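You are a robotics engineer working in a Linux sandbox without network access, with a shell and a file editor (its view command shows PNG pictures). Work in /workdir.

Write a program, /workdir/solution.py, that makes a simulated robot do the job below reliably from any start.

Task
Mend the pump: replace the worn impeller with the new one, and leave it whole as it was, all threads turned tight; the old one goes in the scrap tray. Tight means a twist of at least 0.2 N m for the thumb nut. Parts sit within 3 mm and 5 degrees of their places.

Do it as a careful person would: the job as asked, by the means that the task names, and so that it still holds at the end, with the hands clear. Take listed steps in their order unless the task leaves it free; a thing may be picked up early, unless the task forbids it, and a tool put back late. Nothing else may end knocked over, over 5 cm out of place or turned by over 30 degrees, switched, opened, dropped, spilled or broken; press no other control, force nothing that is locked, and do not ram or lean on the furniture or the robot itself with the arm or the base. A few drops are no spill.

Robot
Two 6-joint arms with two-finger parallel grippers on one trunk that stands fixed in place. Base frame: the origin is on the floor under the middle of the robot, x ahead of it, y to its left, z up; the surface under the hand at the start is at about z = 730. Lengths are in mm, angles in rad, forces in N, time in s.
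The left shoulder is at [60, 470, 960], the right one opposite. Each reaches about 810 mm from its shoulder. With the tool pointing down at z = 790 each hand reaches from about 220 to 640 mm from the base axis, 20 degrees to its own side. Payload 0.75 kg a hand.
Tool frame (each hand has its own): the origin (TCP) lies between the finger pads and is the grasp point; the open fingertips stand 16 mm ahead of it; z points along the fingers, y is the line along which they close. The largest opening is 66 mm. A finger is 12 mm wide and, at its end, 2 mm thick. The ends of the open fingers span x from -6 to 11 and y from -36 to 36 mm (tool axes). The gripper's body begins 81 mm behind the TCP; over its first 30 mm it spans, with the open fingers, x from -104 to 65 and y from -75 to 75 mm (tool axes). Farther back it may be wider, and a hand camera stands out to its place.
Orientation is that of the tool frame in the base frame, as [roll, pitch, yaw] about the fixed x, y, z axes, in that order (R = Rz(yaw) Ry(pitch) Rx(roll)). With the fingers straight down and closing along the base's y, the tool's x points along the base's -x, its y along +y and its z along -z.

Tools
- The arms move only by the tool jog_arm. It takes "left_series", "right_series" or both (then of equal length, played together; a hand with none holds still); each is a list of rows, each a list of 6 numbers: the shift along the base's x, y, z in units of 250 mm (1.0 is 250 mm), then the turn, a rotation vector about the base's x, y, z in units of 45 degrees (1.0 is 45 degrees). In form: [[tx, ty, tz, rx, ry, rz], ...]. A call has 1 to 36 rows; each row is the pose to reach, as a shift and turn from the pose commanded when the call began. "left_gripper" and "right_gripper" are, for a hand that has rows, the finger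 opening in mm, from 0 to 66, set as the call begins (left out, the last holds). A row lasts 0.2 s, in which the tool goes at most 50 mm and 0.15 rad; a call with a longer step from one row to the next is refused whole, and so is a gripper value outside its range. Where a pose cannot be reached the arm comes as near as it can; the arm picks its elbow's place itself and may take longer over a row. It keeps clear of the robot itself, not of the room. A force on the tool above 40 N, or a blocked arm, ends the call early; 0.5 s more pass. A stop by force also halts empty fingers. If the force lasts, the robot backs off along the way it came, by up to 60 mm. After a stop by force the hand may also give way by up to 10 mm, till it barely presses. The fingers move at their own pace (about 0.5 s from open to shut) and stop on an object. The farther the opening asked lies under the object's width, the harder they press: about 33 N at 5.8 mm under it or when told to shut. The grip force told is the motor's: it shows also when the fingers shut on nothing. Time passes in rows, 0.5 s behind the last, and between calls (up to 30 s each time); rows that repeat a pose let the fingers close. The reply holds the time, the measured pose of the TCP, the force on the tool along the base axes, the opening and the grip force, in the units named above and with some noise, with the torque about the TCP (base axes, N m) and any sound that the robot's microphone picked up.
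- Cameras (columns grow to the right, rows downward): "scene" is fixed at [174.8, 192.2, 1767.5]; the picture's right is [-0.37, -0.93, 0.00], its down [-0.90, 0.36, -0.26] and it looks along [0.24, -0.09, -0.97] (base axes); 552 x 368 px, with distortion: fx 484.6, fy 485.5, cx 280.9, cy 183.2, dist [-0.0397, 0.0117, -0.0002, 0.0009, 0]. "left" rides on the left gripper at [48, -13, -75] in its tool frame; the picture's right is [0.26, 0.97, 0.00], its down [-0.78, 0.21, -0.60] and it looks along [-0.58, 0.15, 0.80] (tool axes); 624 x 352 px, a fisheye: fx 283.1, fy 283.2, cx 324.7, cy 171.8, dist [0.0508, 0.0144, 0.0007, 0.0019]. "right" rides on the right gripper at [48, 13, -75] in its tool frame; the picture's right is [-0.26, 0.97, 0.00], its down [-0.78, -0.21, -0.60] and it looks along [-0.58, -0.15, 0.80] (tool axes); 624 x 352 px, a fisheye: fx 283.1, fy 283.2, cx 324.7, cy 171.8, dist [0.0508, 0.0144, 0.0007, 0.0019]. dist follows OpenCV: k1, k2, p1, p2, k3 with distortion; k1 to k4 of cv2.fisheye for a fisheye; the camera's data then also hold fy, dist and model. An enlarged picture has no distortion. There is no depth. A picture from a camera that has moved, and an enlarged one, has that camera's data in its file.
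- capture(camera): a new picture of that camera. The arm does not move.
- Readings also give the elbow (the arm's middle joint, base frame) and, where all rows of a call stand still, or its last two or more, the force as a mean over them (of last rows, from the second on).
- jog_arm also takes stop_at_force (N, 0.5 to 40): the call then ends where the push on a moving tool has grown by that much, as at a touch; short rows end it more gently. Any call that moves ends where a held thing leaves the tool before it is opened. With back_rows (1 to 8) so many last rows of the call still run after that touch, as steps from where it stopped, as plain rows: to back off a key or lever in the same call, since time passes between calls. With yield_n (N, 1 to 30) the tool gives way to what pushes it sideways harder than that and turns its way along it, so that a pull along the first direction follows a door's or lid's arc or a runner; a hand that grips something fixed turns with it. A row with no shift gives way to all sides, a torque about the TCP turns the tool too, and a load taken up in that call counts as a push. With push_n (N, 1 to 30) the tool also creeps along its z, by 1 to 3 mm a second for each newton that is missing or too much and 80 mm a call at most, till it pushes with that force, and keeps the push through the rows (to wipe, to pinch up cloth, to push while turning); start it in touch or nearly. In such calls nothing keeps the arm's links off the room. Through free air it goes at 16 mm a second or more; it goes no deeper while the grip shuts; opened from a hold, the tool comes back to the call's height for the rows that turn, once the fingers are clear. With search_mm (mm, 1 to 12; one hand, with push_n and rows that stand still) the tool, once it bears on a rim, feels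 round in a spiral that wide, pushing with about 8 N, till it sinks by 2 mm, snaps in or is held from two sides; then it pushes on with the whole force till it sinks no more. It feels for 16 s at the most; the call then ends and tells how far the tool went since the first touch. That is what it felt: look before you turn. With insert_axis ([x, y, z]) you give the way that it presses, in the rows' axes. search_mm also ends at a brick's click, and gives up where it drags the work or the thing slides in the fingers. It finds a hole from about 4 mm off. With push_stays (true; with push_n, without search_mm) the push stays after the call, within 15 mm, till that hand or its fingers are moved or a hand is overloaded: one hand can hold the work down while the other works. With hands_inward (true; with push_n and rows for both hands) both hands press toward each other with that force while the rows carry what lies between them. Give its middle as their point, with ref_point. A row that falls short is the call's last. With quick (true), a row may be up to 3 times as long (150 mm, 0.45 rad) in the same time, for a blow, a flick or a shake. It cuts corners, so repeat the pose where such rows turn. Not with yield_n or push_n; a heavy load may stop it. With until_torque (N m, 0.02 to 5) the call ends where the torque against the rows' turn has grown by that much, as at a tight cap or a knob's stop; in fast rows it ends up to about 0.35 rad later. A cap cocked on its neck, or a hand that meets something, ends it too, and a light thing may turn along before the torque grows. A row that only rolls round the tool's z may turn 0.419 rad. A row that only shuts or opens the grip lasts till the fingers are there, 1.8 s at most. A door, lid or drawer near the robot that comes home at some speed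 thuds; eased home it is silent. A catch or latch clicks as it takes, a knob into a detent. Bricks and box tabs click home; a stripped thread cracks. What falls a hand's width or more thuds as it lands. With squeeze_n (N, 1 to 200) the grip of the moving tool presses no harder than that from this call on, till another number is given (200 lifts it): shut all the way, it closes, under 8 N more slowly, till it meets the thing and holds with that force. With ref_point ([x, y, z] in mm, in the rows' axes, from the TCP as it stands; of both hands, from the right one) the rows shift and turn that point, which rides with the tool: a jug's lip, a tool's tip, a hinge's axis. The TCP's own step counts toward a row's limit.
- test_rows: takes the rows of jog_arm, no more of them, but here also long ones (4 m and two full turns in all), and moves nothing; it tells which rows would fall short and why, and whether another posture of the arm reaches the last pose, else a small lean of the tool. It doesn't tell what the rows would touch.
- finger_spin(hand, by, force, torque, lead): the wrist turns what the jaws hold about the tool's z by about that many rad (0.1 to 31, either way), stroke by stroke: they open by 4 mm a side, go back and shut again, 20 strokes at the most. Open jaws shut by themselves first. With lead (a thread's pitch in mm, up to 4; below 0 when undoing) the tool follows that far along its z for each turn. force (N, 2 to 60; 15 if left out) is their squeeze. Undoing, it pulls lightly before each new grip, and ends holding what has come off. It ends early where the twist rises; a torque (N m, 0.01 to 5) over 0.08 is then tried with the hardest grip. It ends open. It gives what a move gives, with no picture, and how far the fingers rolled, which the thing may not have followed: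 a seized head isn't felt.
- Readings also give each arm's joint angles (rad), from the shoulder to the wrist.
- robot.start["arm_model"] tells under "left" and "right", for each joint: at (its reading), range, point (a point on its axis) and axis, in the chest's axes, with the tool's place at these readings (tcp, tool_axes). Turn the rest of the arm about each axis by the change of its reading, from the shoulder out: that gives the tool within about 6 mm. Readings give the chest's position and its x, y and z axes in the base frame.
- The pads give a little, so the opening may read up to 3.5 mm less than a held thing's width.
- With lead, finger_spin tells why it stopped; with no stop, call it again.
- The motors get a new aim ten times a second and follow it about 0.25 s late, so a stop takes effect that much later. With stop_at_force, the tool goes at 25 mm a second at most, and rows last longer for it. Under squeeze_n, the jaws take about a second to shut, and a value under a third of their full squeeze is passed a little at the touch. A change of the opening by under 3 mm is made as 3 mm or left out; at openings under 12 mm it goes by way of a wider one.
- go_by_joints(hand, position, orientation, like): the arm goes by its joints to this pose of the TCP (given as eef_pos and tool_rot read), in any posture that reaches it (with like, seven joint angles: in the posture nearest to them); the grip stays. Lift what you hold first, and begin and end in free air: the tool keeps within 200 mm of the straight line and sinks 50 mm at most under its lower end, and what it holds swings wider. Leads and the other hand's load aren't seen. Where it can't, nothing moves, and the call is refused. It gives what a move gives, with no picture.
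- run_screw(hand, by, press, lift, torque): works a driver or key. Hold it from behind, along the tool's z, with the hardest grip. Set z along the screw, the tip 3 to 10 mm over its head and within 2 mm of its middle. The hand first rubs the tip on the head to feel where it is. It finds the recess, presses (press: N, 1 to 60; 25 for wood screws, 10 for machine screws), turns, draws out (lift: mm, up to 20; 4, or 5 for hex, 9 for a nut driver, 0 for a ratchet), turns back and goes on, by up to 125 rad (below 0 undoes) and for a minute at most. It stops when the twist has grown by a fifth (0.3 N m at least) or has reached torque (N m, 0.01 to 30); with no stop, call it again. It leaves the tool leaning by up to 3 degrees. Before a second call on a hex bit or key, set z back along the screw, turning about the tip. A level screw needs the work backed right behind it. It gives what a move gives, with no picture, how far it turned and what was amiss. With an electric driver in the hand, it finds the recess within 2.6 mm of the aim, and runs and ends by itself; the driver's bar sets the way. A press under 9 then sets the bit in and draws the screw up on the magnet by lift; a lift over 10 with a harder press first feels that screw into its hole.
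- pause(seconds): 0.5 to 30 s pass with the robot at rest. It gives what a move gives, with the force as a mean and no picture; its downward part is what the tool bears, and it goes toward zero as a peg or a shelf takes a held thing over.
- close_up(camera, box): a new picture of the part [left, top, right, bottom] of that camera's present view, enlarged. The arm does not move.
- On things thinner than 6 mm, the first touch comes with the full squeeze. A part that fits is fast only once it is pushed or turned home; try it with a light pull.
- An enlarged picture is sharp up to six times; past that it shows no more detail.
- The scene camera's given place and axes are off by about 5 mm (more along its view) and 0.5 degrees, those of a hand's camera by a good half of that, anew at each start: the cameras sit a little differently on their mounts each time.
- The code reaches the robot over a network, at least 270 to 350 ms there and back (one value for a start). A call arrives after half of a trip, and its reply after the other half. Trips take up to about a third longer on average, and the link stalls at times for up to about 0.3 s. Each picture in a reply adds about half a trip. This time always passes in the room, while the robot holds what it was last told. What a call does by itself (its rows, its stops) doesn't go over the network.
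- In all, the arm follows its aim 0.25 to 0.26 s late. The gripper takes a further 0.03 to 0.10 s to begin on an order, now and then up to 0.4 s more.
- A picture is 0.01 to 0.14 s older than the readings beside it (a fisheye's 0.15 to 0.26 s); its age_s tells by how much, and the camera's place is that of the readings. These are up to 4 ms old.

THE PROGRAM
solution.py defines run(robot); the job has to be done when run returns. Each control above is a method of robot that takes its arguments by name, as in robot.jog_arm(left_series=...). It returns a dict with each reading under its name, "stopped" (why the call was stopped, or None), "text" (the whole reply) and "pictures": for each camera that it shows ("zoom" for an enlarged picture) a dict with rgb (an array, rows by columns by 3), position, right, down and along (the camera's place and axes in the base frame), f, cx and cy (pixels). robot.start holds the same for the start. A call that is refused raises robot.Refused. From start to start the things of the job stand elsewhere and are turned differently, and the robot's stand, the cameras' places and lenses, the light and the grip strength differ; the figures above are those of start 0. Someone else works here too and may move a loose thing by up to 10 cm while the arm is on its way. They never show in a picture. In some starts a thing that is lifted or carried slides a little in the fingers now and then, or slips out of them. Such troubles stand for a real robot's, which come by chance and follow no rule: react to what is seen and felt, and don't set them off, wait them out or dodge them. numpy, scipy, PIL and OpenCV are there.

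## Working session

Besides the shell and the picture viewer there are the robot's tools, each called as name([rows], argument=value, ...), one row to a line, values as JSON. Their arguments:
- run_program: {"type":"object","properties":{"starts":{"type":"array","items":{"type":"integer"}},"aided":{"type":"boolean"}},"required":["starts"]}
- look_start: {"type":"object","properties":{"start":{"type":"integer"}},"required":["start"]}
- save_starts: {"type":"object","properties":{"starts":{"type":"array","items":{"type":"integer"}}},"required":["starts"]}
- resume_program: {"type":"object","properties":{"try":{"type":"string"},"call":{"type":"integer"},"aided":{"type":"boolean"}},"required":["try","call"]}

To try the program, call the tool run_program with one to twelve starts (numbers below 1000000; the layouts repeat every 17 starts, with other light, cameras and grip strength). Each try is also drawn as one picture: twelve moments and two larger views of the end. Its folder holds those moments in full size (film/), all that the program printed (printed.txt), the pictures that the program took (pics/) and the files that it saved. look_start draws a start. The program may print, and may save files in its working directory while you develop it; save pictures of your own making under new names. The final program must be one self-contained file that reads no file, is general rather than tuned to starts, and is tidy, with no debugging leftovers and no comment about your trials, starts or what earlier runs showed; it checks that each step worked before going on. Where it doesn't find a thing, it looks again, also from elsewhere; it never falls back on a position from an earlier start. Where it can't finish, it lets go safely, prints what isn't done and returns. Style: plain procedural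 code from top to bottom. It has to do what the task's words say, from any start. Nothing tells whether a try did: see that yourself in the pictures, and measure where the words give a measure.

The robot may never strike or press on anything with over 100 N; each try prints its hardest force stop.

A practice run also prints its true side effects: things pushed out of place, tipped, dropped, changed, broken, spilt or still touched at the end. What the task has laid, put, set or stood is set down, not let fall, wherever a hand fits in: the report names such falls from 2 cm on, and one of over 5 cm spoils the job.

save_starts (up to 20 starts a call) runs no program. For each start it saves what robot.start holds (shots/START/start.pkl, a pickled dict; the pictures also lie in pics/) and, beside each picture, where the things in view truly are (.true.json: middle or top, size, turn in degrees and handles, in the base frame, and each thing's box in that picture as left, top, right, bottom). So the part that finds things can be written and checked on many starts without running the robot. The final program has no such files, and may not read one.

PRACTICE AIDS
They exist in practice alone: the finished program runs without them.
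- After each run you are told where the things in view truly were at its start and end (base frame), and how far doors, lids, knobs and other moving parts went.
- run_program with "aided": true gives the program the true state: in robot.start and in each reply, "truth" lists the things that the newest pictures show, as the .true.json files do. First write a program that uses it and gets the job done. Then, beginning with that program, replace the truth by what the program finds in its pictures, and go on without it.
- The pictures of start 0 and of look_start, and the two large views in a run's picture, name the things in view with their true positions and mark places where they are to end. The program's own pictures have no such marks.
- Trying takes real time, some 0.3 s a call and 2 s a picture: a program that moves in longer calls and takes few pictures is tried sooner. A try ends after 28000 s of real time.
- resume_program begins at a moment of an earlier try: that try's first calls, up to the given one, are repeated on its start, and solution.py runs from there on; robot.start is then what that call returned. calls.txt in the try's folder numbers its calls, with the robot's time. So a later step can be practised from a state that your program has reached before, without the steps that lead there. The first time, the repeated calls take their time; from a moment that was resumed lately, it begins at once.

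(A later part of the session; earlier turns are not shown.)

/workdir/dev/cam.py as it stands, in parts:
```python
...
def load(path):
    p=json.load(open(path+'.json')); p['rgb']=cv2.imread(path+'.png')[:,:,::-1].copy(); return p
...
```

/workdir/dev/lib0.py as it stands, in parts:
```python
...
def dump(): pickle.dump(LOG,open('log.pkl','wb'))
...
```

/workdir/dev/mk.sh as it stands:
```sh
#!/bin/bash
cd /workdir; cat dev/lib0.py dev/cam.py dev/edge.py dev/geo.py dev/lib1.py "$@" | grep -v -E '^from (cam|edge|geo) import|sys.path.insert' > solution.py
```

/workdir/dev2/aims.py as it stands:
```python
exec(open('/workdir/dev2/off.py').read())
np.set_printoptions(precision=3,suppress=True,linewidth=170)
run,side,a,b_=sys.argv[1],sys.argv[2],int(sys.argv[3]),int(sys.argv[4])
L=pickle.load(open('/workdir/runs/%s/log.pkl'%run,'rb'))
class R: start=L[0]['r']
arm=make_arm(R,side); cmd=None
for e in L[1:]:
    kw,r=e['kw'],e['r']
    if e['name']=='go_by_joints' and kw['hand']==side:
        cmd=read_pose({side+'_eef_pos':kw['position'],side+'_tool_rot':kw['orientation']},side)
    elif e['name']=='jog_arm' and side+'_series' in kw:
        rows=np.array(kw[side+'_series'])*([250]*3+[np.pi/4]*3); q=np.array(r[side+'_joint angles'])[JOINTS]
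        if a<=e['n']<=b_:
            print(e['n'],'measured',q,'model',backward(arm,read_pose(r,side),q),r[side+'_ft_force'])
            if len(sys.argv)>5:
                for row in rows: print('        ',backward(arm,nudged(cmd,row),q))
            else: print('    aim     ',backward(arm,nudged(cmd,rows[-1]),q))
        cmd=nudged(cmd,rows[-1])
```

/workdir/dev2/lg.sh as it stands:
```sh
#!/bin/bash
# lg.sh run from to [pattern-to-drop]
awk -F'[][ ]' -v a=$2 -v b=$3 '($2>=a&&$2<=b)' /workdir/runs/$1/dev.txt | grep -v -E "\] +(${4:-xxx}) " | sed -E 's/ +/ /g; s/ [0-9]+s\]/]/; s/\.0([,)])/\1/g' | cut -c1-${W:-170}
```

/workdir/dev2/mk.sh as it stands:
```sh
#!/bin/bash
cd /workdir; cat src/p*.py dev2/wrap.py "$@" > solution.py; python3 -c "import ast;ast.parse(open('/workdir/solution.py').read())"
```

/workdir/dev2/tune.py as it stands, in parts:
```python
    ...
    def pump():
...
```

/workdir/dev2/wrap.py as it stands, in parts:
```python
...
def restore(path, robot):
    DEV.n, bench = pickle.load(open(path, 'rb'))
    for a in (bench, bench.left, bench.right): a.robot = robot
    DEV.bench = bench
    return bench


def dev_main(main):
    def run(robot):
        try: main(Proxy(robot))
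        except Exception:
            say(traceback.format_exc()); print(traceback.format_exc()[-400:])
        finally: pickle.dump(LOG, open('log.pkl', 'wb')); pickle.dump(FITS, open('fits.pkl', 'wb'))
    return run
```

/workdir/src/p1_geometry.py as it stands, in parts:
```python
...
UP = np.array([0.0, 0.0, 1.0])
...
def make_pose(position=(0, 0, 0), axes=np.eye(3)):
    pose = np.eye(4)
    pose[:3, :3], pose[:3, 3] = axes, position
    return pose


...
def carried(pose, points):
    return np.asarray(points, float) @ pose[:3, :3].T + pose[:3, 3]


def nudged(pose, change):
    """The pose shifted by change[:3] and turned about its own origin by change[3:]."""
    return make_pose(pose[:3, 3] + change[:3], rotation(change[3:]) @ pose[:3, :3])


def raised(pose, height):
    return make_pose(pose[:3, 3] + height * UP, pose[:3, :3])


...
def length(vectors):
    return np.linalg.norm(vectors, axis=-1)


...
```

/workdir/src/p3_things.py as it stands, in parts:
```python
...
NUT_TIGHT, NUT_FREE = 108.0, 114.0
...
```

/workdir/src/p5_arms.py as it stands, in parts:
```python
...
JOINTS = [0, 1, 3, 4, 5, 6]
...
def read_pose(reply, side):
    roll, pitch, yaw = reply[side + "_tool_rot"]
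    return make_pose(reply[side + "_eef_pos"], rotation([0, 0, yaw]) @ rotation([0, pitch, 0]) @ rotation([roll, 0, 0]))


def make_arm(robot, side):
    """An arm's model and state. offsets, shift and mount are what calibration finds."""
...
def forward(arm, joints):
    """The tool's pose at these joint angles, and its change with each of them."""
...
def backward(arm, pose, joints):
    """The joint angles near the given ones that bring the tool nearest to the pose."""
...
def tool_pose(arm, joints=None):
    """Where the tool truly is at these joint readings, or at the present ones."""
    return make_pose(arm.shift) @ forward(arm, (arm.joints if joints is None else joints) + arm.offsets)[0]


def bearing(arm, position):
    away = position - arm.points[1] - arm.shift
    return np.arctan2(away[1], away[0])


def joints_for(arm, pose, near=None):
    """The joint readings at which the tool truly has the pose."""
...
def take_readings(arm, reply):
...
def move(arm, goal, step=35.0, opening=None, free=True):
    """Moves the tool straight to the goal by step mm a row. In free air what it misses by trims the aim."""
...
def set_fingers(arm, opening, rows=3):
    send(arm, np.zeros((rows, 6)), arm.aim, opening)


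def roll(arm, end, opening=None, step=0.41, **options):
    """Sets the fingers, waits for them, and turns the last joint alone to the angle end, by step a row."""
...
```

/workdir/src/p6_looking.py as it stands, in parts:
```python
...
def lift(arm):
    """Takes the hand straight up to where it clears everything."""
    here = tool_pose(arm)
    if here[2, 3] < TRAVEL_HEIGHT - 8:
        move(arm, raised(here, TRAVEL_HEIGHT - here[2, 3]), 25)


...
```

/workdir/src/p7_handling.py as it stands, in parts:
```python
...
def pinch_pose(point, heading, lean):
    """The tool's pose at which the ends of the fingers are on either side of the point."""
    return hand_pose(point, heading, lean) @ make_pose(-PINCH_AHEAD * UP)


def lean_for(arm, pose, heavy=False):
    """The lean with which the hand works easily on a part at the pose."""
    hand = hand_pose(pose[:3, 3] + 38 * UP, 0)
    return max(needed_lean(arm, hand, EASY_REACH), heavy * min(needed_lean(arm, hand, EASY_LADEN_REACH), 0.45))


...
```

```bash
cd /workdir && python3 dev2/aims.py 033_start109 left 400 432 | cut -c1-150; python3 dev2/aims.py 033_start109 left 546 556 | cut -c1-150
```

```text
402 measured [ 0.833  0.888  0.745 -0.007  1.269 -0.038] model [ 0.831  0.887  0.749 -0.006  1.267 -0.039] [-2.1, 1.6, -1.3]
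    aim      [ 0.833  0.86   0.743 -0.006  1.261 -0.042]
403 measured [ 0.833  0.888  0.75  -0.007  1.267 -0.038] model [ 0.832  0.889  0.751 -0.007  1.267 -0.038] [-2.3, 2.5, -1.7]
    aim      [ 0.832  0.856  0.751 -0.006  1.253 -0.042]
404 measured [ 0.833  0.888  0.749 -0.007  1.265 -0.047] model [ 0.832  0.888  0.752 -0.006  1.264 -0.047] [2.6, -1.9, -0.6]
    aim      [ 0.833  0.858  0.747 -0.005  1.256 -0.043]
405 measured [ 0.833  0.888  0.745 -0.007  1.272 -0.042] model [ 0.832  0.888  0.747 -0.008  1.271 -0.042] [0.2, 0.6, -0.4]
    aim      [ 0.833  0.857  0.749 -0.005  1.254 -0.042]
406 measured [ 0.833  0.888  0.745 -0.007  1.269 -0.04 ] model [ 0.832  0.888  0.746 -0.008  1.269 -0.042] [-2.2, 2.5, -1.0]
    aim      [ 0.833  0.857  0.748 -0.005  1.254 -0.042]
407 measured [ 0.833  0.894  0.747 -0.007  1.251 -0.04 ] model [ 0.833  0.893  0.749 -0.008  1.249 -0.04 ] [-2.9, 3.0, 1.9]
    aim      [ 0.833  0.865  0.759 -0.005  1.238 -0.042]
408 measured [ 0.833  0.894  0.745 -0.003  1.26  -0.04 ] model [ 0.832  0.893  0.748 -0.004  1.258 -0.041] [-5.1, 6.6, -1.7]
    aim      [ 0.833  0.865  0.759 -0.005  1.238 -0.043]
409 measured [ 0.833  0.901  0.747 -0.003  1.262 -0.045] model [ 0.831  0.9    0.749 -0.003  1.259 -0.047] [3.9, -3.1, 7.0]
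    aim      [ 0.833  0.865  0.759 -0.004  1.238 -0.043]
410 measured [ 0.833  0.899  0.75  -0.003  1.258 -0.047] model [ 0.831  0.899  0.75  -0.003  1.259 -0.047] [-8.0, 8.6, 0.3]
    aim      [ 0.833  0.869  0.765 -0.004  1.23  -0.046]
411 measured [ 0.833  0.899  0.757 -0.007  1.241 -0.047] model [ 0.832  0.897  0.761 -0.006  1.24  -0.047] [5.2, -6.0, 1.1]
    aim      [ 0.833  0.869  0.765 -0.004  1.23  -0.046]
412 measured [ 0.833  0.89   0.731 -0.007  1.274 -0.047] model [ 0.832  0.89   0.734 -0.008  1.273 -0.047] [3.0, -2.1, 0.3]
    aim      [ 0.833  0.861  0.733 -0.005  1.262 -0.047]
413 measured [ 0.833  0.895  0.614 -0.005  1.386 -0.047] model [ 0.832  0.895  0.618 -0.004  1.385 -0.046] [-3.3, 2.5, -1.0]
    aim      [ 0.833  0.859  0.636 -0.005  1.36  -0.047]
416 measured [ 0.833  0.932  0.571 -0.005  1.419 -0.047] model [ 0.832  0.931  0.573 -0.005  1.418 -0.046] [-0.2, -0.1, -0.1]
    aim      [ 0.834  0.899  0.585 -0.005  1.399 -0.042]
418 measured [ 0.833  0.929  0.649 -0.007  1.346 -0.038] model [ 0.832  0.928  0.65  -0.007  1.346 -0.039] [4.9, -6.2, 1.7]
    aim      [ 0.833  0.899  0.654 -0.006  1.331 -0.041]
419 measured [ 0.833  0.948  0.691 -0.007  1.288 -0.045] model [ 0.832  0.947  0.693 -0.006  1.288 -0.045] [1.1, -0.8, 0.5]
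    aim      [ 0.833  0.907  0.713 -0.006  1.265 -0.041]
420 measured [ 0.833  0.948  0.682 -0.009  1.297 -0.038] model [ 0.833  0.945  0.688 -0.01   1.292 -0.037] [4.4, -4.6, 1.1]
    aim      [ 0.833  0.914  0.698 -0.006  1.278 -0.041]
421 measured [ 0.833  0.948  0.688 -0.009  1.299 -0.038] model [ 0.832  0.947  0.691 -0.008  1.296 -0.038] [-4.9, 5.8, -2.3]
    aim      [ 0.833  0.912  0.702 -0.005  1.276 -0.041]
422 measured [ 0.831  0.948  0.702 -0.003  1.278  2.838] model [ 0.831  0.949  0.699 -0.003  1.28   2.837] [6.6, -7.5, 0.5]
    aim      [ 0.833  0.913  0.7   -0.005  1.276  2.85 ]
423 measured [ 0.831  0.946  0.707 -0.002  1.274  2.845] model [ 0.832  0.944  0.711 -0.002  1.272  2.846] [6.9, -6.7, 1.1]
    aim      [ 0.833  0.913  0.7   -0.005  1.276  2.85 ]
424 measured [ 0.834  0.939  0.717 -0.003  1.269 -2.845] model [ 0.834  0.937  0.722 -0.003  1.267 -2.845] [6.1, -6.7, 0.7]
    aim      [ 0.833  0.913  0.7   -0.005  1.277 -2.85 ]
425 measured [ 0.833  0.939  0.703 -0.003  1.278  2.834] model [ 0.833  0.938  0.705 -0.004  1.278  2.835] [0.6, -2.0, 0.3]
    aim      [ 0.833  0.913  0.7   -0.005  1.276  2.85 ]
426 measured [ 0.833  0.937  0.705 -0.005  1.276  2.847] model [ 0.832  0.936  0.71  -0.004  1.272  2.846] [5.4, -6.6, 0.8]
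    aim      [ 0.833  0.913  0.7   -0.005  1.276  2.85 ]
427 measured [ 0.833  0.937  0.716 -0.007  1.269 -2.845] model [ 0.832  0.936  0.719 -0.007  1.267 -2.844] [3.3, -4.1, -0.2]
    aim      [ 0.833  0.913  0.7   -0.005  1.277 -2.85 ]
428 measured [ 0.833  0.935  0.7   -0.003  1.279  2.836] model [ 0.831  0.937  0.698 -0.002  1.279  2.835] [4.1, -5.3, 1.5]
    aim      [ 0.833  0.913  0.7   -0.005  1.276  2.85 ]
429 measured [ 0.833  0.935  0.7   -0.003  1.279  2.848] model [ 0.832  0.935  0.703 -0.003  1.275  2.85 ] [-0.1, -0.5, 0.2]
    aim      [ 0.833  0.913  0.7   -0.005  1.276  2.85 ]
430 measured [ 0.833  0.935  0.703 -0.007  1.279 -2.843] model [ 0.833  0.937  0.703 -0.007  1.28  -2.843] [1.2, -2.4, -0.3]
    aim      [ 0.833  0.913  0.7   -0.005  1.277 -2.85 ]
431 measured [ 0.833  0.935  0.71  -0.003  1.274  2.838] model [ 0.832  0.936  0.71  -0.003  1.275  2.837] [-2.8, 2.5, -1.0]
    aim      [ 0.833  0.913  0.7   -0.005  1.276  2.85 ]
432 measured [ 0.833  0.935  0.71  -0.003  1.276  2.845] model [ 0.832  0.935  0.712 -0.004  1.275  2.845] [2.9, -3.2, 0.5]
    aim      [ 0.833  0.913  0.7   -0.005  1.276  2.85 ]
547 measured [ 0.834  0.944  0.562 -0.01   1.433 -0.04 ] model [ 0.833  0.943  0.565 -0.011  1.432 -0.042] [7.8, -7.6, 1.7]
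    aim      [ 0.834  0.898  0.578 -0.007  1.416 -0.041]
549 measured [ 0.834  0.927  0.648 -0.009  1.358 -0.04 ] model [ 0.834  0.926  0.65  -0.009  1.357 -0.041] [-0.4, -0.9, -0.8]
    aim      [ 0.834  0.889  0.659 -0.006  1.344 -0.041]
550 measured [ 0.834  0.929  0.717 -0.005  1.286 -0.04 ] model [ 0.834  0.929  0.716 -0.005  1.288 -0.041] [1.6, -1.6, 0.2]
    aim      [ 0.834  0.896  0.719 -0.006  1.278 -0.042]
551 measured [ 0.834  0.929  0.719 -0.005  1.286 -0.042] model [ 0.833  0.928  0.72  -0.005  1.285 -0.042] [3.1, -3.9, -0.5]
    aim      [ 0.834  0.892  0.728 -0.006  1.27  -0.042]
552 measured [ 0.833  0.927  0.744 -0.007  1.26   2.845] model [ 0.832  0.927  0.745 -0.007  1.261  2.845] [4.4, -3.7, -1.1]
    aim      [ 0.834  0.893  0.726 -0.006  1.271  2.85 ]
553 measured [ 0.833  0.927  0.744 -0.005  1.264  2.847] model [ 0.832  0.926  0.745 -0.006  1.263  2.848] [2.3, -1.2, -0.8]
    aim      [ 0.834  0.893  0.726 -0.006  1.271  2.85 ]
554 measured [ 0.834  0.925  0.731 -0.009  1.271 -2.843] model [ 0.834  0.922  0.737 -0.011  1.267 -2.844] [-2.4, 2.0, -1.5]
    aim      [ 0.834  0.893  0.726 -0.006  1.271 -2.85 ]
555 measured [ 0.834  0.923  0.731 -0.003  1.271  2.833] model [ 0.833  0.923  0.734 -0.003  1.268  2.832] [6.2, -7.1, 0.9]
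    aim      [ 0.834  0.893  0.726 -0.006  1.271  2.85 ]
556 measured [ 0.833  0.923  0.733 -0.003  1.269  2.838] model [ 0.832  0.922  0.736 -0.004  1.266  2.838] [7.8, -7.3, 1.4]
    aim      [ 0.834  0.893  0.726 -0.006  1.271  2.85 ]
```

```bash
cd /workdir && cat > dev2/x13.py <<'E'

def experiment(robot):
    np.set_printoptions(precision=1)
    bench = restore('/workdir/runs/033_start109/state_11.pkl', robot)
    arm=bench.left
    take_readings(arm, robot.start)
    def show(tag): print('%-10s'%tag, (arm.joints-arm.aim)*1e3, 'F', arm.force, 'p', tool_pose(arm)[:3,3]-goal[:3,3])
    point = carried(bench.pump.pose, [0,-66, NUT_TIGHT + 10.5+35])
    goal=pinch_pose(point, bearing(arm, point), lean_for(arm, make_pose(point - 16 * UP)))
    print('trim',arm.trim*1e3, 'lean', np.arcsin(length(goal[:2,2])), joints_for(arm,goal)*1e3)
    arm.trim*=0
    lift(arm); move(arm,raised(goal,25),free=False); show('over')
    move(arm,goal,6,32,free=False); show('down')
    for k in range(3):
        take_readings(arm,robot.pause(seconds=1)); show('pause')
    for k in range(3):
        set_fingers(arm,32); show('zero')
    for e in (1.4,2.85,0,-2.85,0,2.85,-2.85,0):
        roll(arm,e); show('roll %.1f'%e)
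    for k in range(3):
        set_fingers(arm,32); show('zero')
    move(arm,raised(goal,10),6,free=False); show('up')
    move(arm,goal,6,free=False); show('down')
    for e in (.5,-.5,0,1,-1,0):
        roll(arm,e); show('roll %.1f'%e)
run = dev_main(experiment)
E
dev2/mk.sh dev2/x13.py
```

```text
(no output)
```

resume_program(try="033_start109", call=385, aided=true)

```text
start 109: the program ran to its end; ended at 927 s after 27 calls; force stops 0; side effects: none; picture: runs/034_start109/film.png
truly, at the start (base frame, mm): new impeller middle [442.0, -59.0, 753.0], turned -92.0 degrees; pump cover middle [479.0, 80.0, 852.0], turned -90.0 degrees; inlet strainer middle [479.0, 80.0, 863.0], turned -90.0 degrees; thumb nut middle [479.0, 146.0, 858.0], turned -90.0 degrees; thumb nut middle [479.0, 14.0, 858.0], turned -90.0 degrees; scrap tray top [389.0, -190.0, 746.0], turned -90.0 degrees; coolant pump middle [486.0, 80.0, 802.0], turned -90.0 degrees; pump board middle [459.0, 80.0, 742.0], turned -90.0 degrees; scrap tray middle [389.0, -190.0, 754.0], turned -90.0 degrees
truly, at the end (base frame, mm): pump cover middle [480.0, 78.0, 852.0], turned -90.0 degrees; inlet strainer middle [480.0, 78.0, 863.0], turned -90.0 degrees; thumb nut middle [481.0, 259.0, 750.0], turned 23.0 degrees; thumb nut middle [412.0, 260.0, 750.0], turned 62.0 degrees; worn impeller middle [390.0, -189.0, 757.0], turned -119.0 degrees; scrap tray top [389.0, -190.0, 746.0], turned -90.0 degrees; coolant pump middle [486.0, 79.0, 802.0], turned -90.0 degrees; pump board middle [459.0, 80.0, 742.0], turned -90.0 degrees; scrap tray middle [389.0, -190.0, 754.0], turned -90.0 degrees; leaflet middle [776.0, 81.0, 863.0], turned -93.0 degrees
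trim [  1.2  -4.6  15.1   1.4 -16.3   0.5] lean 0.255 [ 832.8  872.7  723.2   -6.5 1291.3  -41.7]
over       [ -0.7  33.2 -10.3  -0.7  16.   -2.7] F [ 4.8 -4.2  0.6] p [ 0.3  0.5 29.1]
down       [ -0.6  40.8 -15.2  -0.9  16.3  -1.1] F [ 6.7 -7.7  2.3] p [ 1.  -0.1  1.1]
pause      [ -0.3  39.3 -10.6  -1.   14.2  -0.8] F [ 5.1 -6.3  1.7] p [0.6 0.1 0.5]
pause      [-0.5 38.3 -8.7 -1.  13.3 -1.1] F [ 5.2 -4.4  1. ] p [0.6 0.3 0.5]
pause      [-0.7 37.9 -7.8 -1.  12.8 -1.2] F [ 4.5 -4.9  1.3] p [0.6 0.4 0.5]
zero       [-0.8 37.3 -7.2 -0.9 12.7 -1.3] F [ 4.4 -4.6  0.4] p [0.6 0.5 0.6]
zero       [-0.8 37.3 -7.2 -0.9 12.7 -1.3] F [ 4.3 -4.7  0.1] p [0.6 0.5 0.6]
zero       [-1.  37.3 -7.4 -0.9 13.  -1.6] F [ 3.3 -2.4 -0.1] p [0.7 0.6 0.7]
roll 1.4   [ -1.3  36.7  -9.9   3.1  15.7 -11.4] F [-4.8  5.8 -2.2] p [0.3 0.3 1.8]
roll 2.9   [ -1.5  36.9   2.1   1.8   4.8 -12.7] F [-3.8  3.7 -2.2] p [ 0.3  0.9 -2. ]
roll 0.0   [-2.1 36.4 -7.9 -0.1 19.  12.7] F [ 1.2 -0.3 -0.1] p [0.4 1.7 1.1]
roll -2.9  [-1.5 38.3  6.2 -1.8  1.3 14.2] F [-2.3  1.  -1.7] p [ 0.6  1.5 -4.1]
roll 0.0   [-1.5 34.8 -0.1 -1.4 10.7 -9.6] F [-4.3  4.7 -2.5] p [ 0.4  1.6 -0.2]
roll 2.9   [ -1.2  33.8  10.3  -0.   -5.1 -11.6] F [ 7.5 -8.2  0.5] p [ 0.7  0.7 -2.5]
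roll -2.9  [-1.4 33.5  3.4 -0.3 -0.4  4.5] F [ 3.4 -3.1  0. ] p [ 1.1  0.4 -0.1]
roll 0.0   [-1.3 31.7  2.4 -1.5  9.2 -9.4] F [ 3.3 -3.3  0.4] p [0.3 1.6 0.9]
zero       [-0.4 31.8  1.9 -3.7  9.7 -0.2] F [ 3.3 -3.6  1.1] p [0.2 1.5 1. ]
zero       [-0.3 31.4  2.7 -3.8  9.3 -0. ] F [ 3.  -2.5  0.4] p [0.1 1.5 1. ]
zero       [-0.2 31.9  1.5 -3.8 10.1  0.1] F [ 2.9 -2.6  0.7] p [0.1 1.4 1.1]
up         [ -0.   34.7 -10.7  -0.9  15.9   1.9] F [ 5.5 -6.1  1.8] p [ 0.3  0.2 13.3]
down       [ 0.4 29.4  2.4 -0.2  5.8  0.6] F [ 5.4 -6.6  1.6] p [-0.1  0.2  2.3]
roll 0.5   [ -0.   31.3  -1.8   2.1  13.  -10.2] F [-4.7  5.9 -1.5] p [-0.6  0.6  2.3]
roll -0.5  [-0.4 31.2  5.9 -1.2  4.   8. ] F [ 2.3 -2.9  0.4] p [0.1 1.  0.1]
roll 0.0   [ 0.1 30.3  1.8 -1.7 10.  -8.2] F [-4.4  4.3 -2.1] p [-0.2  1.1  1.8]
roll 1.0   [ -0.5  28.9   3.1   2.1   7.7 -14.6] F [ 2.7 -2.8  1.1] p [-0.3  0.7  2.3]
roll -1.0  [-0.8 32.8 -9.4 -3.1 14.9  5.2] F [-3.3  3.8 -1.8] p [1.1 0.7 3.9]
roll 0.0   [-0.6 30.2 -4.6 -3.6  9.4 -8.3] F [ 2.8 -2.9  1.1] p [1.3 0.6 4.1]
```

```bash
cd /workdir && cat > dev2/sag.py <<'E'
exec(open('/workdir/dev2/off.py').read())
np.set_printoptions(precision=3,suppress=True,linewidth=170)
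rows=[]
for run in sorted(glob.glob('runs/03[23]_start*')):
    L=pickle.load(open(run+'/log.pkl','rb'))
    class R: start=L[0]['r']
    txt=open(run+'/dev.txt').read()
    for side in ('left','right'):
        arm=make_arm(R,side); cmd=None; qprev=None
        for e in L[1:]:
            kw,r=e['kw'],e['r']
            if side+'_joint angles' not in r: continue
            q=None
            if e['name']=='go_by_joints' and kw['hand']==side:
                cmd=read_pose({side+'_eef_pos':kw['position'],side+'_tool_rot':kw['orientation']},side)
            elif e['name']=='jog_arm' and side+'_series' in kw and cmd is not None:
                rw=np.array(kw[side+'_series'])*([250]*3+[np.pi/4]*3); q0=np.array(r[side+'_joint angles'])[JOINTS]
                q=backward(arm,read_pose(r,side),q0)
                if not r['stopped']:
                    hold=backward(arm,nudged(cmd,rw[-1]),q0)
                    kind='zero' if np.abs(rw).max()==0 else 'roll' if np.abs(rw[:,:3]).max()==0 else 'move'
                    led=backward(arm,nudged(cmd,rw[-2]),q0) if len(rw)>2 else hold
                    P,J=forward(arm,q)
                    rows.append(dict(run=run,n=e['n'],side=side,kind=kind,q=q,hold=hold,led=led,P=P,J=J,w=r[side+'_grip_width'],f=r[side+'_grip_force'],dist=length(rw[-1,:3]),dz=rw[-1,2],reach=length((P[:3,3]-arm.points[1])[:2]),nrows=len(rw)))
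                cmd=nudged(cmd,rw[-1])
pickle.dump(rows,open('/tmp/sag.pkl','wb')); print(len(rows))
E
python3 dev2/sag.py
cat > dev2/sag2.py <<'E'
import pickle,numpy as np
np.set_printoptions(precision=2,suppress=True,linewidth=170)
R=pickle.load(open('/tmp/sag.pkl','rb'))
def feats(r,j):
    J,P=r['J'],r['P']; ax=J[3:,j]
    way=np.sign(np.round(r['led'][j]-r['hold'][j],3))
    return [1,J[2,j]/100,np.cross(ax,P[:3,0])[2],np.cross(ax,P[:3,2])[2],way,way*r['reach']/500]
M=[r for r in R if r['kind']=='move' and r['f']<3 and r['dist']>10 and np.abs(r['led']-r['hold']).max()<0.04]
print(len(M))
for j in range(6):
    for side in ('left','right'):
        S=[r for r in M if abs(r['led'][j]-r['hold'][j])>0.001 and r['side']==side]
        A=np.array([feats(r,j) for r in S]); y=np.array([(r['q'][j]-r['led'][j])*1e3 for r in S])
        x=np.linalg.solve(A.T@A+0.05*np.eye(A.shape[1]),A.T@y)
        A0=A[:,[0,4,5]+([1] if j==1 else [])]; x0=np.linalg.lstsq(A0,y,rcond=None)[0]
        print(j,side,len(S),x,'rms %.2f (simple %.2f)'%((y-A@x).std(),(y-A0@x0).std()))
E
python3 dev2/sag2.py
```

```text
8916
2690
0 left 1371 [ 0.06  0.    0.    0.   -4.17  2.04] rms 1.67 (simple 1.67)
0 right 292 [ 0.27  0.    0.    0.   -3.7   1.6 ] rms 1.86 (simple 1.86)
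1 left 2226 [ -8.75  -7.72  -2.15   1.93 -17.45  -2.43] rms 5.26 (simple 5.27)
1 right 450 [ -9.83  -7.58  -0.66  11.71 -13.77  -5.76] rms 4.69 (simple 5.10)
2 left 2225 [  1.82  -1.36  -0.06   8.91 -11.43   5.67] rms 6.27 (simple 6.30)
2 right 449 [  6.27  -1.31  -4.4    2.67 -15.01   8.46] rms 5.68 (simple 5.70)
3 left 1639 [-0.6   0.64  1.02  0.71 -3.    1.28] rms 2.09 (simple 2.10)
3 right 343 [-0.84  5.56  1.26  2.78 -2.28 -0.06] rms 7.93 (simple 7.95)
4 left 2230 [ 1.16 -4.32 -0.44  0.17 -6.87  2.8 ] rms 4.72 (simple 4.76)
4 right 450 [-1.23 -0.9   2.04 -2.42 -4.84  0.59] rms 4.12 (simple 4.17)
5 left 1740 [-0.02 -0.38 -0.41  0.   -3.1   0.88] rms 3.79 (simple 3.79)
5 right 361 [  0.25   0.33 -10.66  -0.01  -2.72   0.39] rms 8.43 (simple 8.45)
```

```bash
cd /workdir && cat >> dev2/sag2.py <<'E'
print('by elbow angle: mean/std of q-hold (shoulder, elbow, wrist) and z error')
for kind in ('move','roll','zero'):
  for lo,hi in ((0,.65),(.65,.8),(.8,1),(1,1.3),(1.3,1.7),(1.7,3)):
    for rl in ((0,1),(2,4)):
        S=[r for r in R if r['kind']==kind and lo<=r['q'][2]<hi and r['f']<3 and r['side']=='left' and rl[0]<=abs(r['q'][5])<rl[1]]
        if len(S)<8: continue
        E=np.array([(r['q']-r['hold'])*1e3 for r in S]); z=np.array([r['J'][2]@(r['q']-r['hold']) for r in S]); ln=np.array([np.arccos(-r['P'][2,2]) for r in S])
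        print(kind,(lo,hi),rl,len(S),E.mean(0)[[1,2,4]],E.std(0)[[1,2,4]],'z %.1f %.1f'%(z.mean(),z.std()),'reach %.0f lean %.2f'%(np.mean([r['reach'] for r in S]),ln.mean()),'corr %.2f'%np.corrcoef(E[:,2],E[:,4])[0,1])
E
python3 dev2/sag2.py | tail -n +14
```

```text
by elbow angle: mean/std of q-hold (shoulder, elbow, wrist) and z error
move (0, 0.65) (0, 1) 135 [31.45 -0.13  5.66] [ 5.85 13.09  8.86] z -18.7 3.5 reach 592 lean 0.12 corr -0.96
move (0.65, 0.8) (0, 1) 209 [30.68  5.7   1.81] [4.11 8.23 6.55] z -20.0 2.4 reach 591 lean 0.12 corr -0.91
move (0.8, 1) (0, 1) 422 [28.51  5.87  1.1 ] [3.8  6.53 4.94] z -17.6 1.8 reach 553 lean 0.06 corr -0.84
move (1, 1.3) (0, 1) 663 [26.68  5.82  0.78] [3.71 5.47 3.81] z -15.5 1.6 reach 518 lean 0.04 corr -0.73
move (1.3, 1.7) (0, 1) 746 [23.38  5.7   0.37] [5.18 4.73 3.52] z -12.6 2.8 reach 471 lean 0.04 corr -0.63
move (1.7, 3) (0, 1) 669 [17.74  4.63  0.56] [4.39 3.86 3.65] z -7.6 2.4 reach 360 lean 0.06 corr -0.48
roll (0.65, 0.8) (0, 1) 28 [26.88  7.04  0.41] [4.56 5.77 5.54] z -18.5 3.3 reach 603 lean 0.15 corr -0.96
roll (0.65, 0.8) (2, 4) 161 [25.83  7.1   0.29] [3.49 6.3  4.84] z -18.0 2.4 reach 606 lean 0.16 corr -0.91
roll (0.8, 1) (0, 1) 24 [24.98  5.83  0.56] [4.38 2.56 3.02] z -15.5 2.6 reach 551 lean 0.04 corr -0.69
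roll (0.8, 1) (2, 4) 121 [24.59  5.67  0.46] [3.79 3.87 3.46] z -15.2 2.1 reach 551 lean 0.04 corr -0.83
roll (1, 1.3) (0, 1) 23 [23.67  6.06  0.42] [3.22 2.01 2.45] z -14.5 2.0 reach 537 lean 0.04 corr -0.73
roll (1, 1.3) (2, 4) 113 [23.45  6.88 -0.23] [2.82 2.75 2.94] z -14.6 1.7 reach 537 lean 0.04 corr -0.78
roll (1.3, 1.7) (0, 1) 44 [20.58  5.1  -0.11] [3.26 1.96 2.26] z -11.1 1.9 reach 470 lean 0.04 corr -0.61
roll (1.3, 1.7) (2, 4) 227 [20.78  5.42  0.02] [3.37 1.96 2.11] z -11.3 1.8 reach 471 lean 0.04 corr -0.49
roll (1.7, 3) (2, 4) 15 [17.85  4.95 -0.89] [2.4  1.99 1.33] z -8.6 1.1 reach 409 lean 0.01 corr -0.21
zero (0.65, 0.8) (0, 1) 19 [27.21  3.86  2.67] [3.75 6.01 5.39] z -17.3 1.6 reach 591 lean 0.11 corr -0.95
zero (0.65, 0.8) (2, 4) 10 [22.48 10.72 -3.56] [1.11 5.1  3.33] z -17.5 1.5 reach 620 lean 0.22 corr -0.81
zero (0.8, 1) (0, 1) 26 [26.54  5.17  2.21] [4.06 5.9  5.8 ] z -16.6 2.3 reach 565 lean 0.07 corr -0.90
zero (1, 1.3) (0, 1) 63 [25.51  3.91  2.71] [3.68 4.48 4.57] z -14.6 2.3 reach 528 lean 0.05 corr -0.79
zero (1.3, 1.7) (0, 1) 80 [22.    4.56  1.31] [3.68 3.6  3.88] z -11.9 2.4 reach 483 lean 0.04 corr -0.73
zero (1.7, 3) (0, 1) 73 [12.21  3.65  2.41] [6.55 3.57 3.93] z -5.4 3.5 reach 373 lean 0.05 corr -0.09
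```

```bash
cd /workdir && W=170 dev2/lg.sh 033_start107 318 329 fit; grep -n "stuck" runs/032_start14/dev.txt | cut -c1-100; n=$(grep "stuck" runs/032_start14/dev.txt | head -1 | sed -E 's/\[([0-9]+).*/\1/'); W=170 dev2/lg.sh 032_start14 $((n-10)) $((n+1)) fit
```

```text
[319] move left (434.5 130.6 891.4 | h -42.5 tilt -0.2 -0.1) off [ 1.61 -0.8 0.66 -0.23 -0.12 -0.2 ] F [ 1.8 -1. -2.5] T [0.08 0.01 0.03] w 42.1 33
[323] settle 4 off [ 0.58 0.17 0.66 -0.08 0.14 -0.21] trim [0.8 1.31 0.15 0.74 0.39 2.62]
[324] move left (434.5 130.6 883.4 | h -42.5 tilt -0.2 -0.1) off [ 1.25 -0.87 5.07 -0.4 -0.25 0.08] F [ 1. -0.4 4. ] T [-0.13 -0.04 -0.02] w 42.1 33
[325] FEEL (1, 0.005) off [ 0.93 -0.74 4.82 -0.34 -0.52 0.1 ] F [ 1.2 -1. 0.8] T [-0.06 0.03 0.01] w 42.1 33
[326] FEEL (1.5, 0.0075) off [ 1.54 -0.34 4.02 -0.29 -0.47 0.39] F [ 2.3 -1. 0.4] T [-0.22 -0.03 0.08] w 42.1 33
[327] FEEL (2, 0.01) off [ 0.33 0.11 1.85 -0.08 0.02 0.2 ] F [ 0.2 0.7 -1.1] T [0.03 0.03 0.02] w 42.1 33
[328] move left (434.8 130.7 874.4 | h -42.3 tilt -0.2 -0.1) off [ 0.14 0.54 7.55 -0.27 -0.21 -0.06] F [-4.7 5.9 4.1] T [-0.29 0.01 -0.05] w 42.1 33
[328] TROUBLE in insert the cover stuck on its way down
[328] RECOVER
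[329] move left (435.0 131.3 902.0 | h -42.4 tilt -0.0 -0.4) off [-0.67 0.69 -2.02 0.2 0.2 -0.16] F [-2. 3.2 -3.2] T [ 0. -0.01 0. ] w 42.1 33
463:[391 851s] TROUBLE in insert the strainer stuck on its way down
[381] CHECK_GRASP left
[383] move left (393.0 88.7 895.7 | h -50.0 tilt 0.2 0.1) off [-0.98 0.6 -0.78 0.12 0.26 -0.13] F [-2.3 3.2 -1.9] T [-0.06 -0.12 0. ] w 52.0 33
[387] settle 4 off [-0.18 0.19 -0.08 -0.07 -0.05 -0.02] trim [-0.23 -3.24 4.11 1.03 0.39 2.24]
[388] move left (393.0 88.7 887.7 | h -50.0 tilt 0.2 0.1) off [ 0.62 0.08 5.22 -0.14 -0.25 -0.09] F [ 1.1 -1.7 7.5] T [0.19 0.1 0. ] w 52.0 33
[389] FEEL (1, 0.005) off [ 0.51 0.37 4.81 -0.27 -0.36 0.08] F [ 0.6 -0.8 3.6] T [ 0.22 0.07 -0.01] w 51.6 33
[390] FEEL (1.5, 0.0075) off [-0.28 -0.35 -0.71 -0.19 0.16 0.47] F [-0.4 -0.3 -1.6] T [-0.09 -0.01 0.09] w 51.6 32
[391] move left (392.7 88.4 874.2 | h -49.5 tilt 0.2 0.1) off [ 0.41 0.06 7.2 -0.13 -0.1 0.27] F [-6.2 7. -1.9] T [-0.1 -0.05 0.13] w 51.6 32
[391] TROUBLE in insert the strainer stuck on its way down
[391] RECOVER
[392] move left (393.1 88.4 901.4 | h -49.3 tilt 0.3 -0) off [ 1.9 -1.37 -0.76 0.09 -0.1 0.07] F [ 4.7 -4.3 0.7] T [0.11 0.06 0.01] w 51.6 32
```

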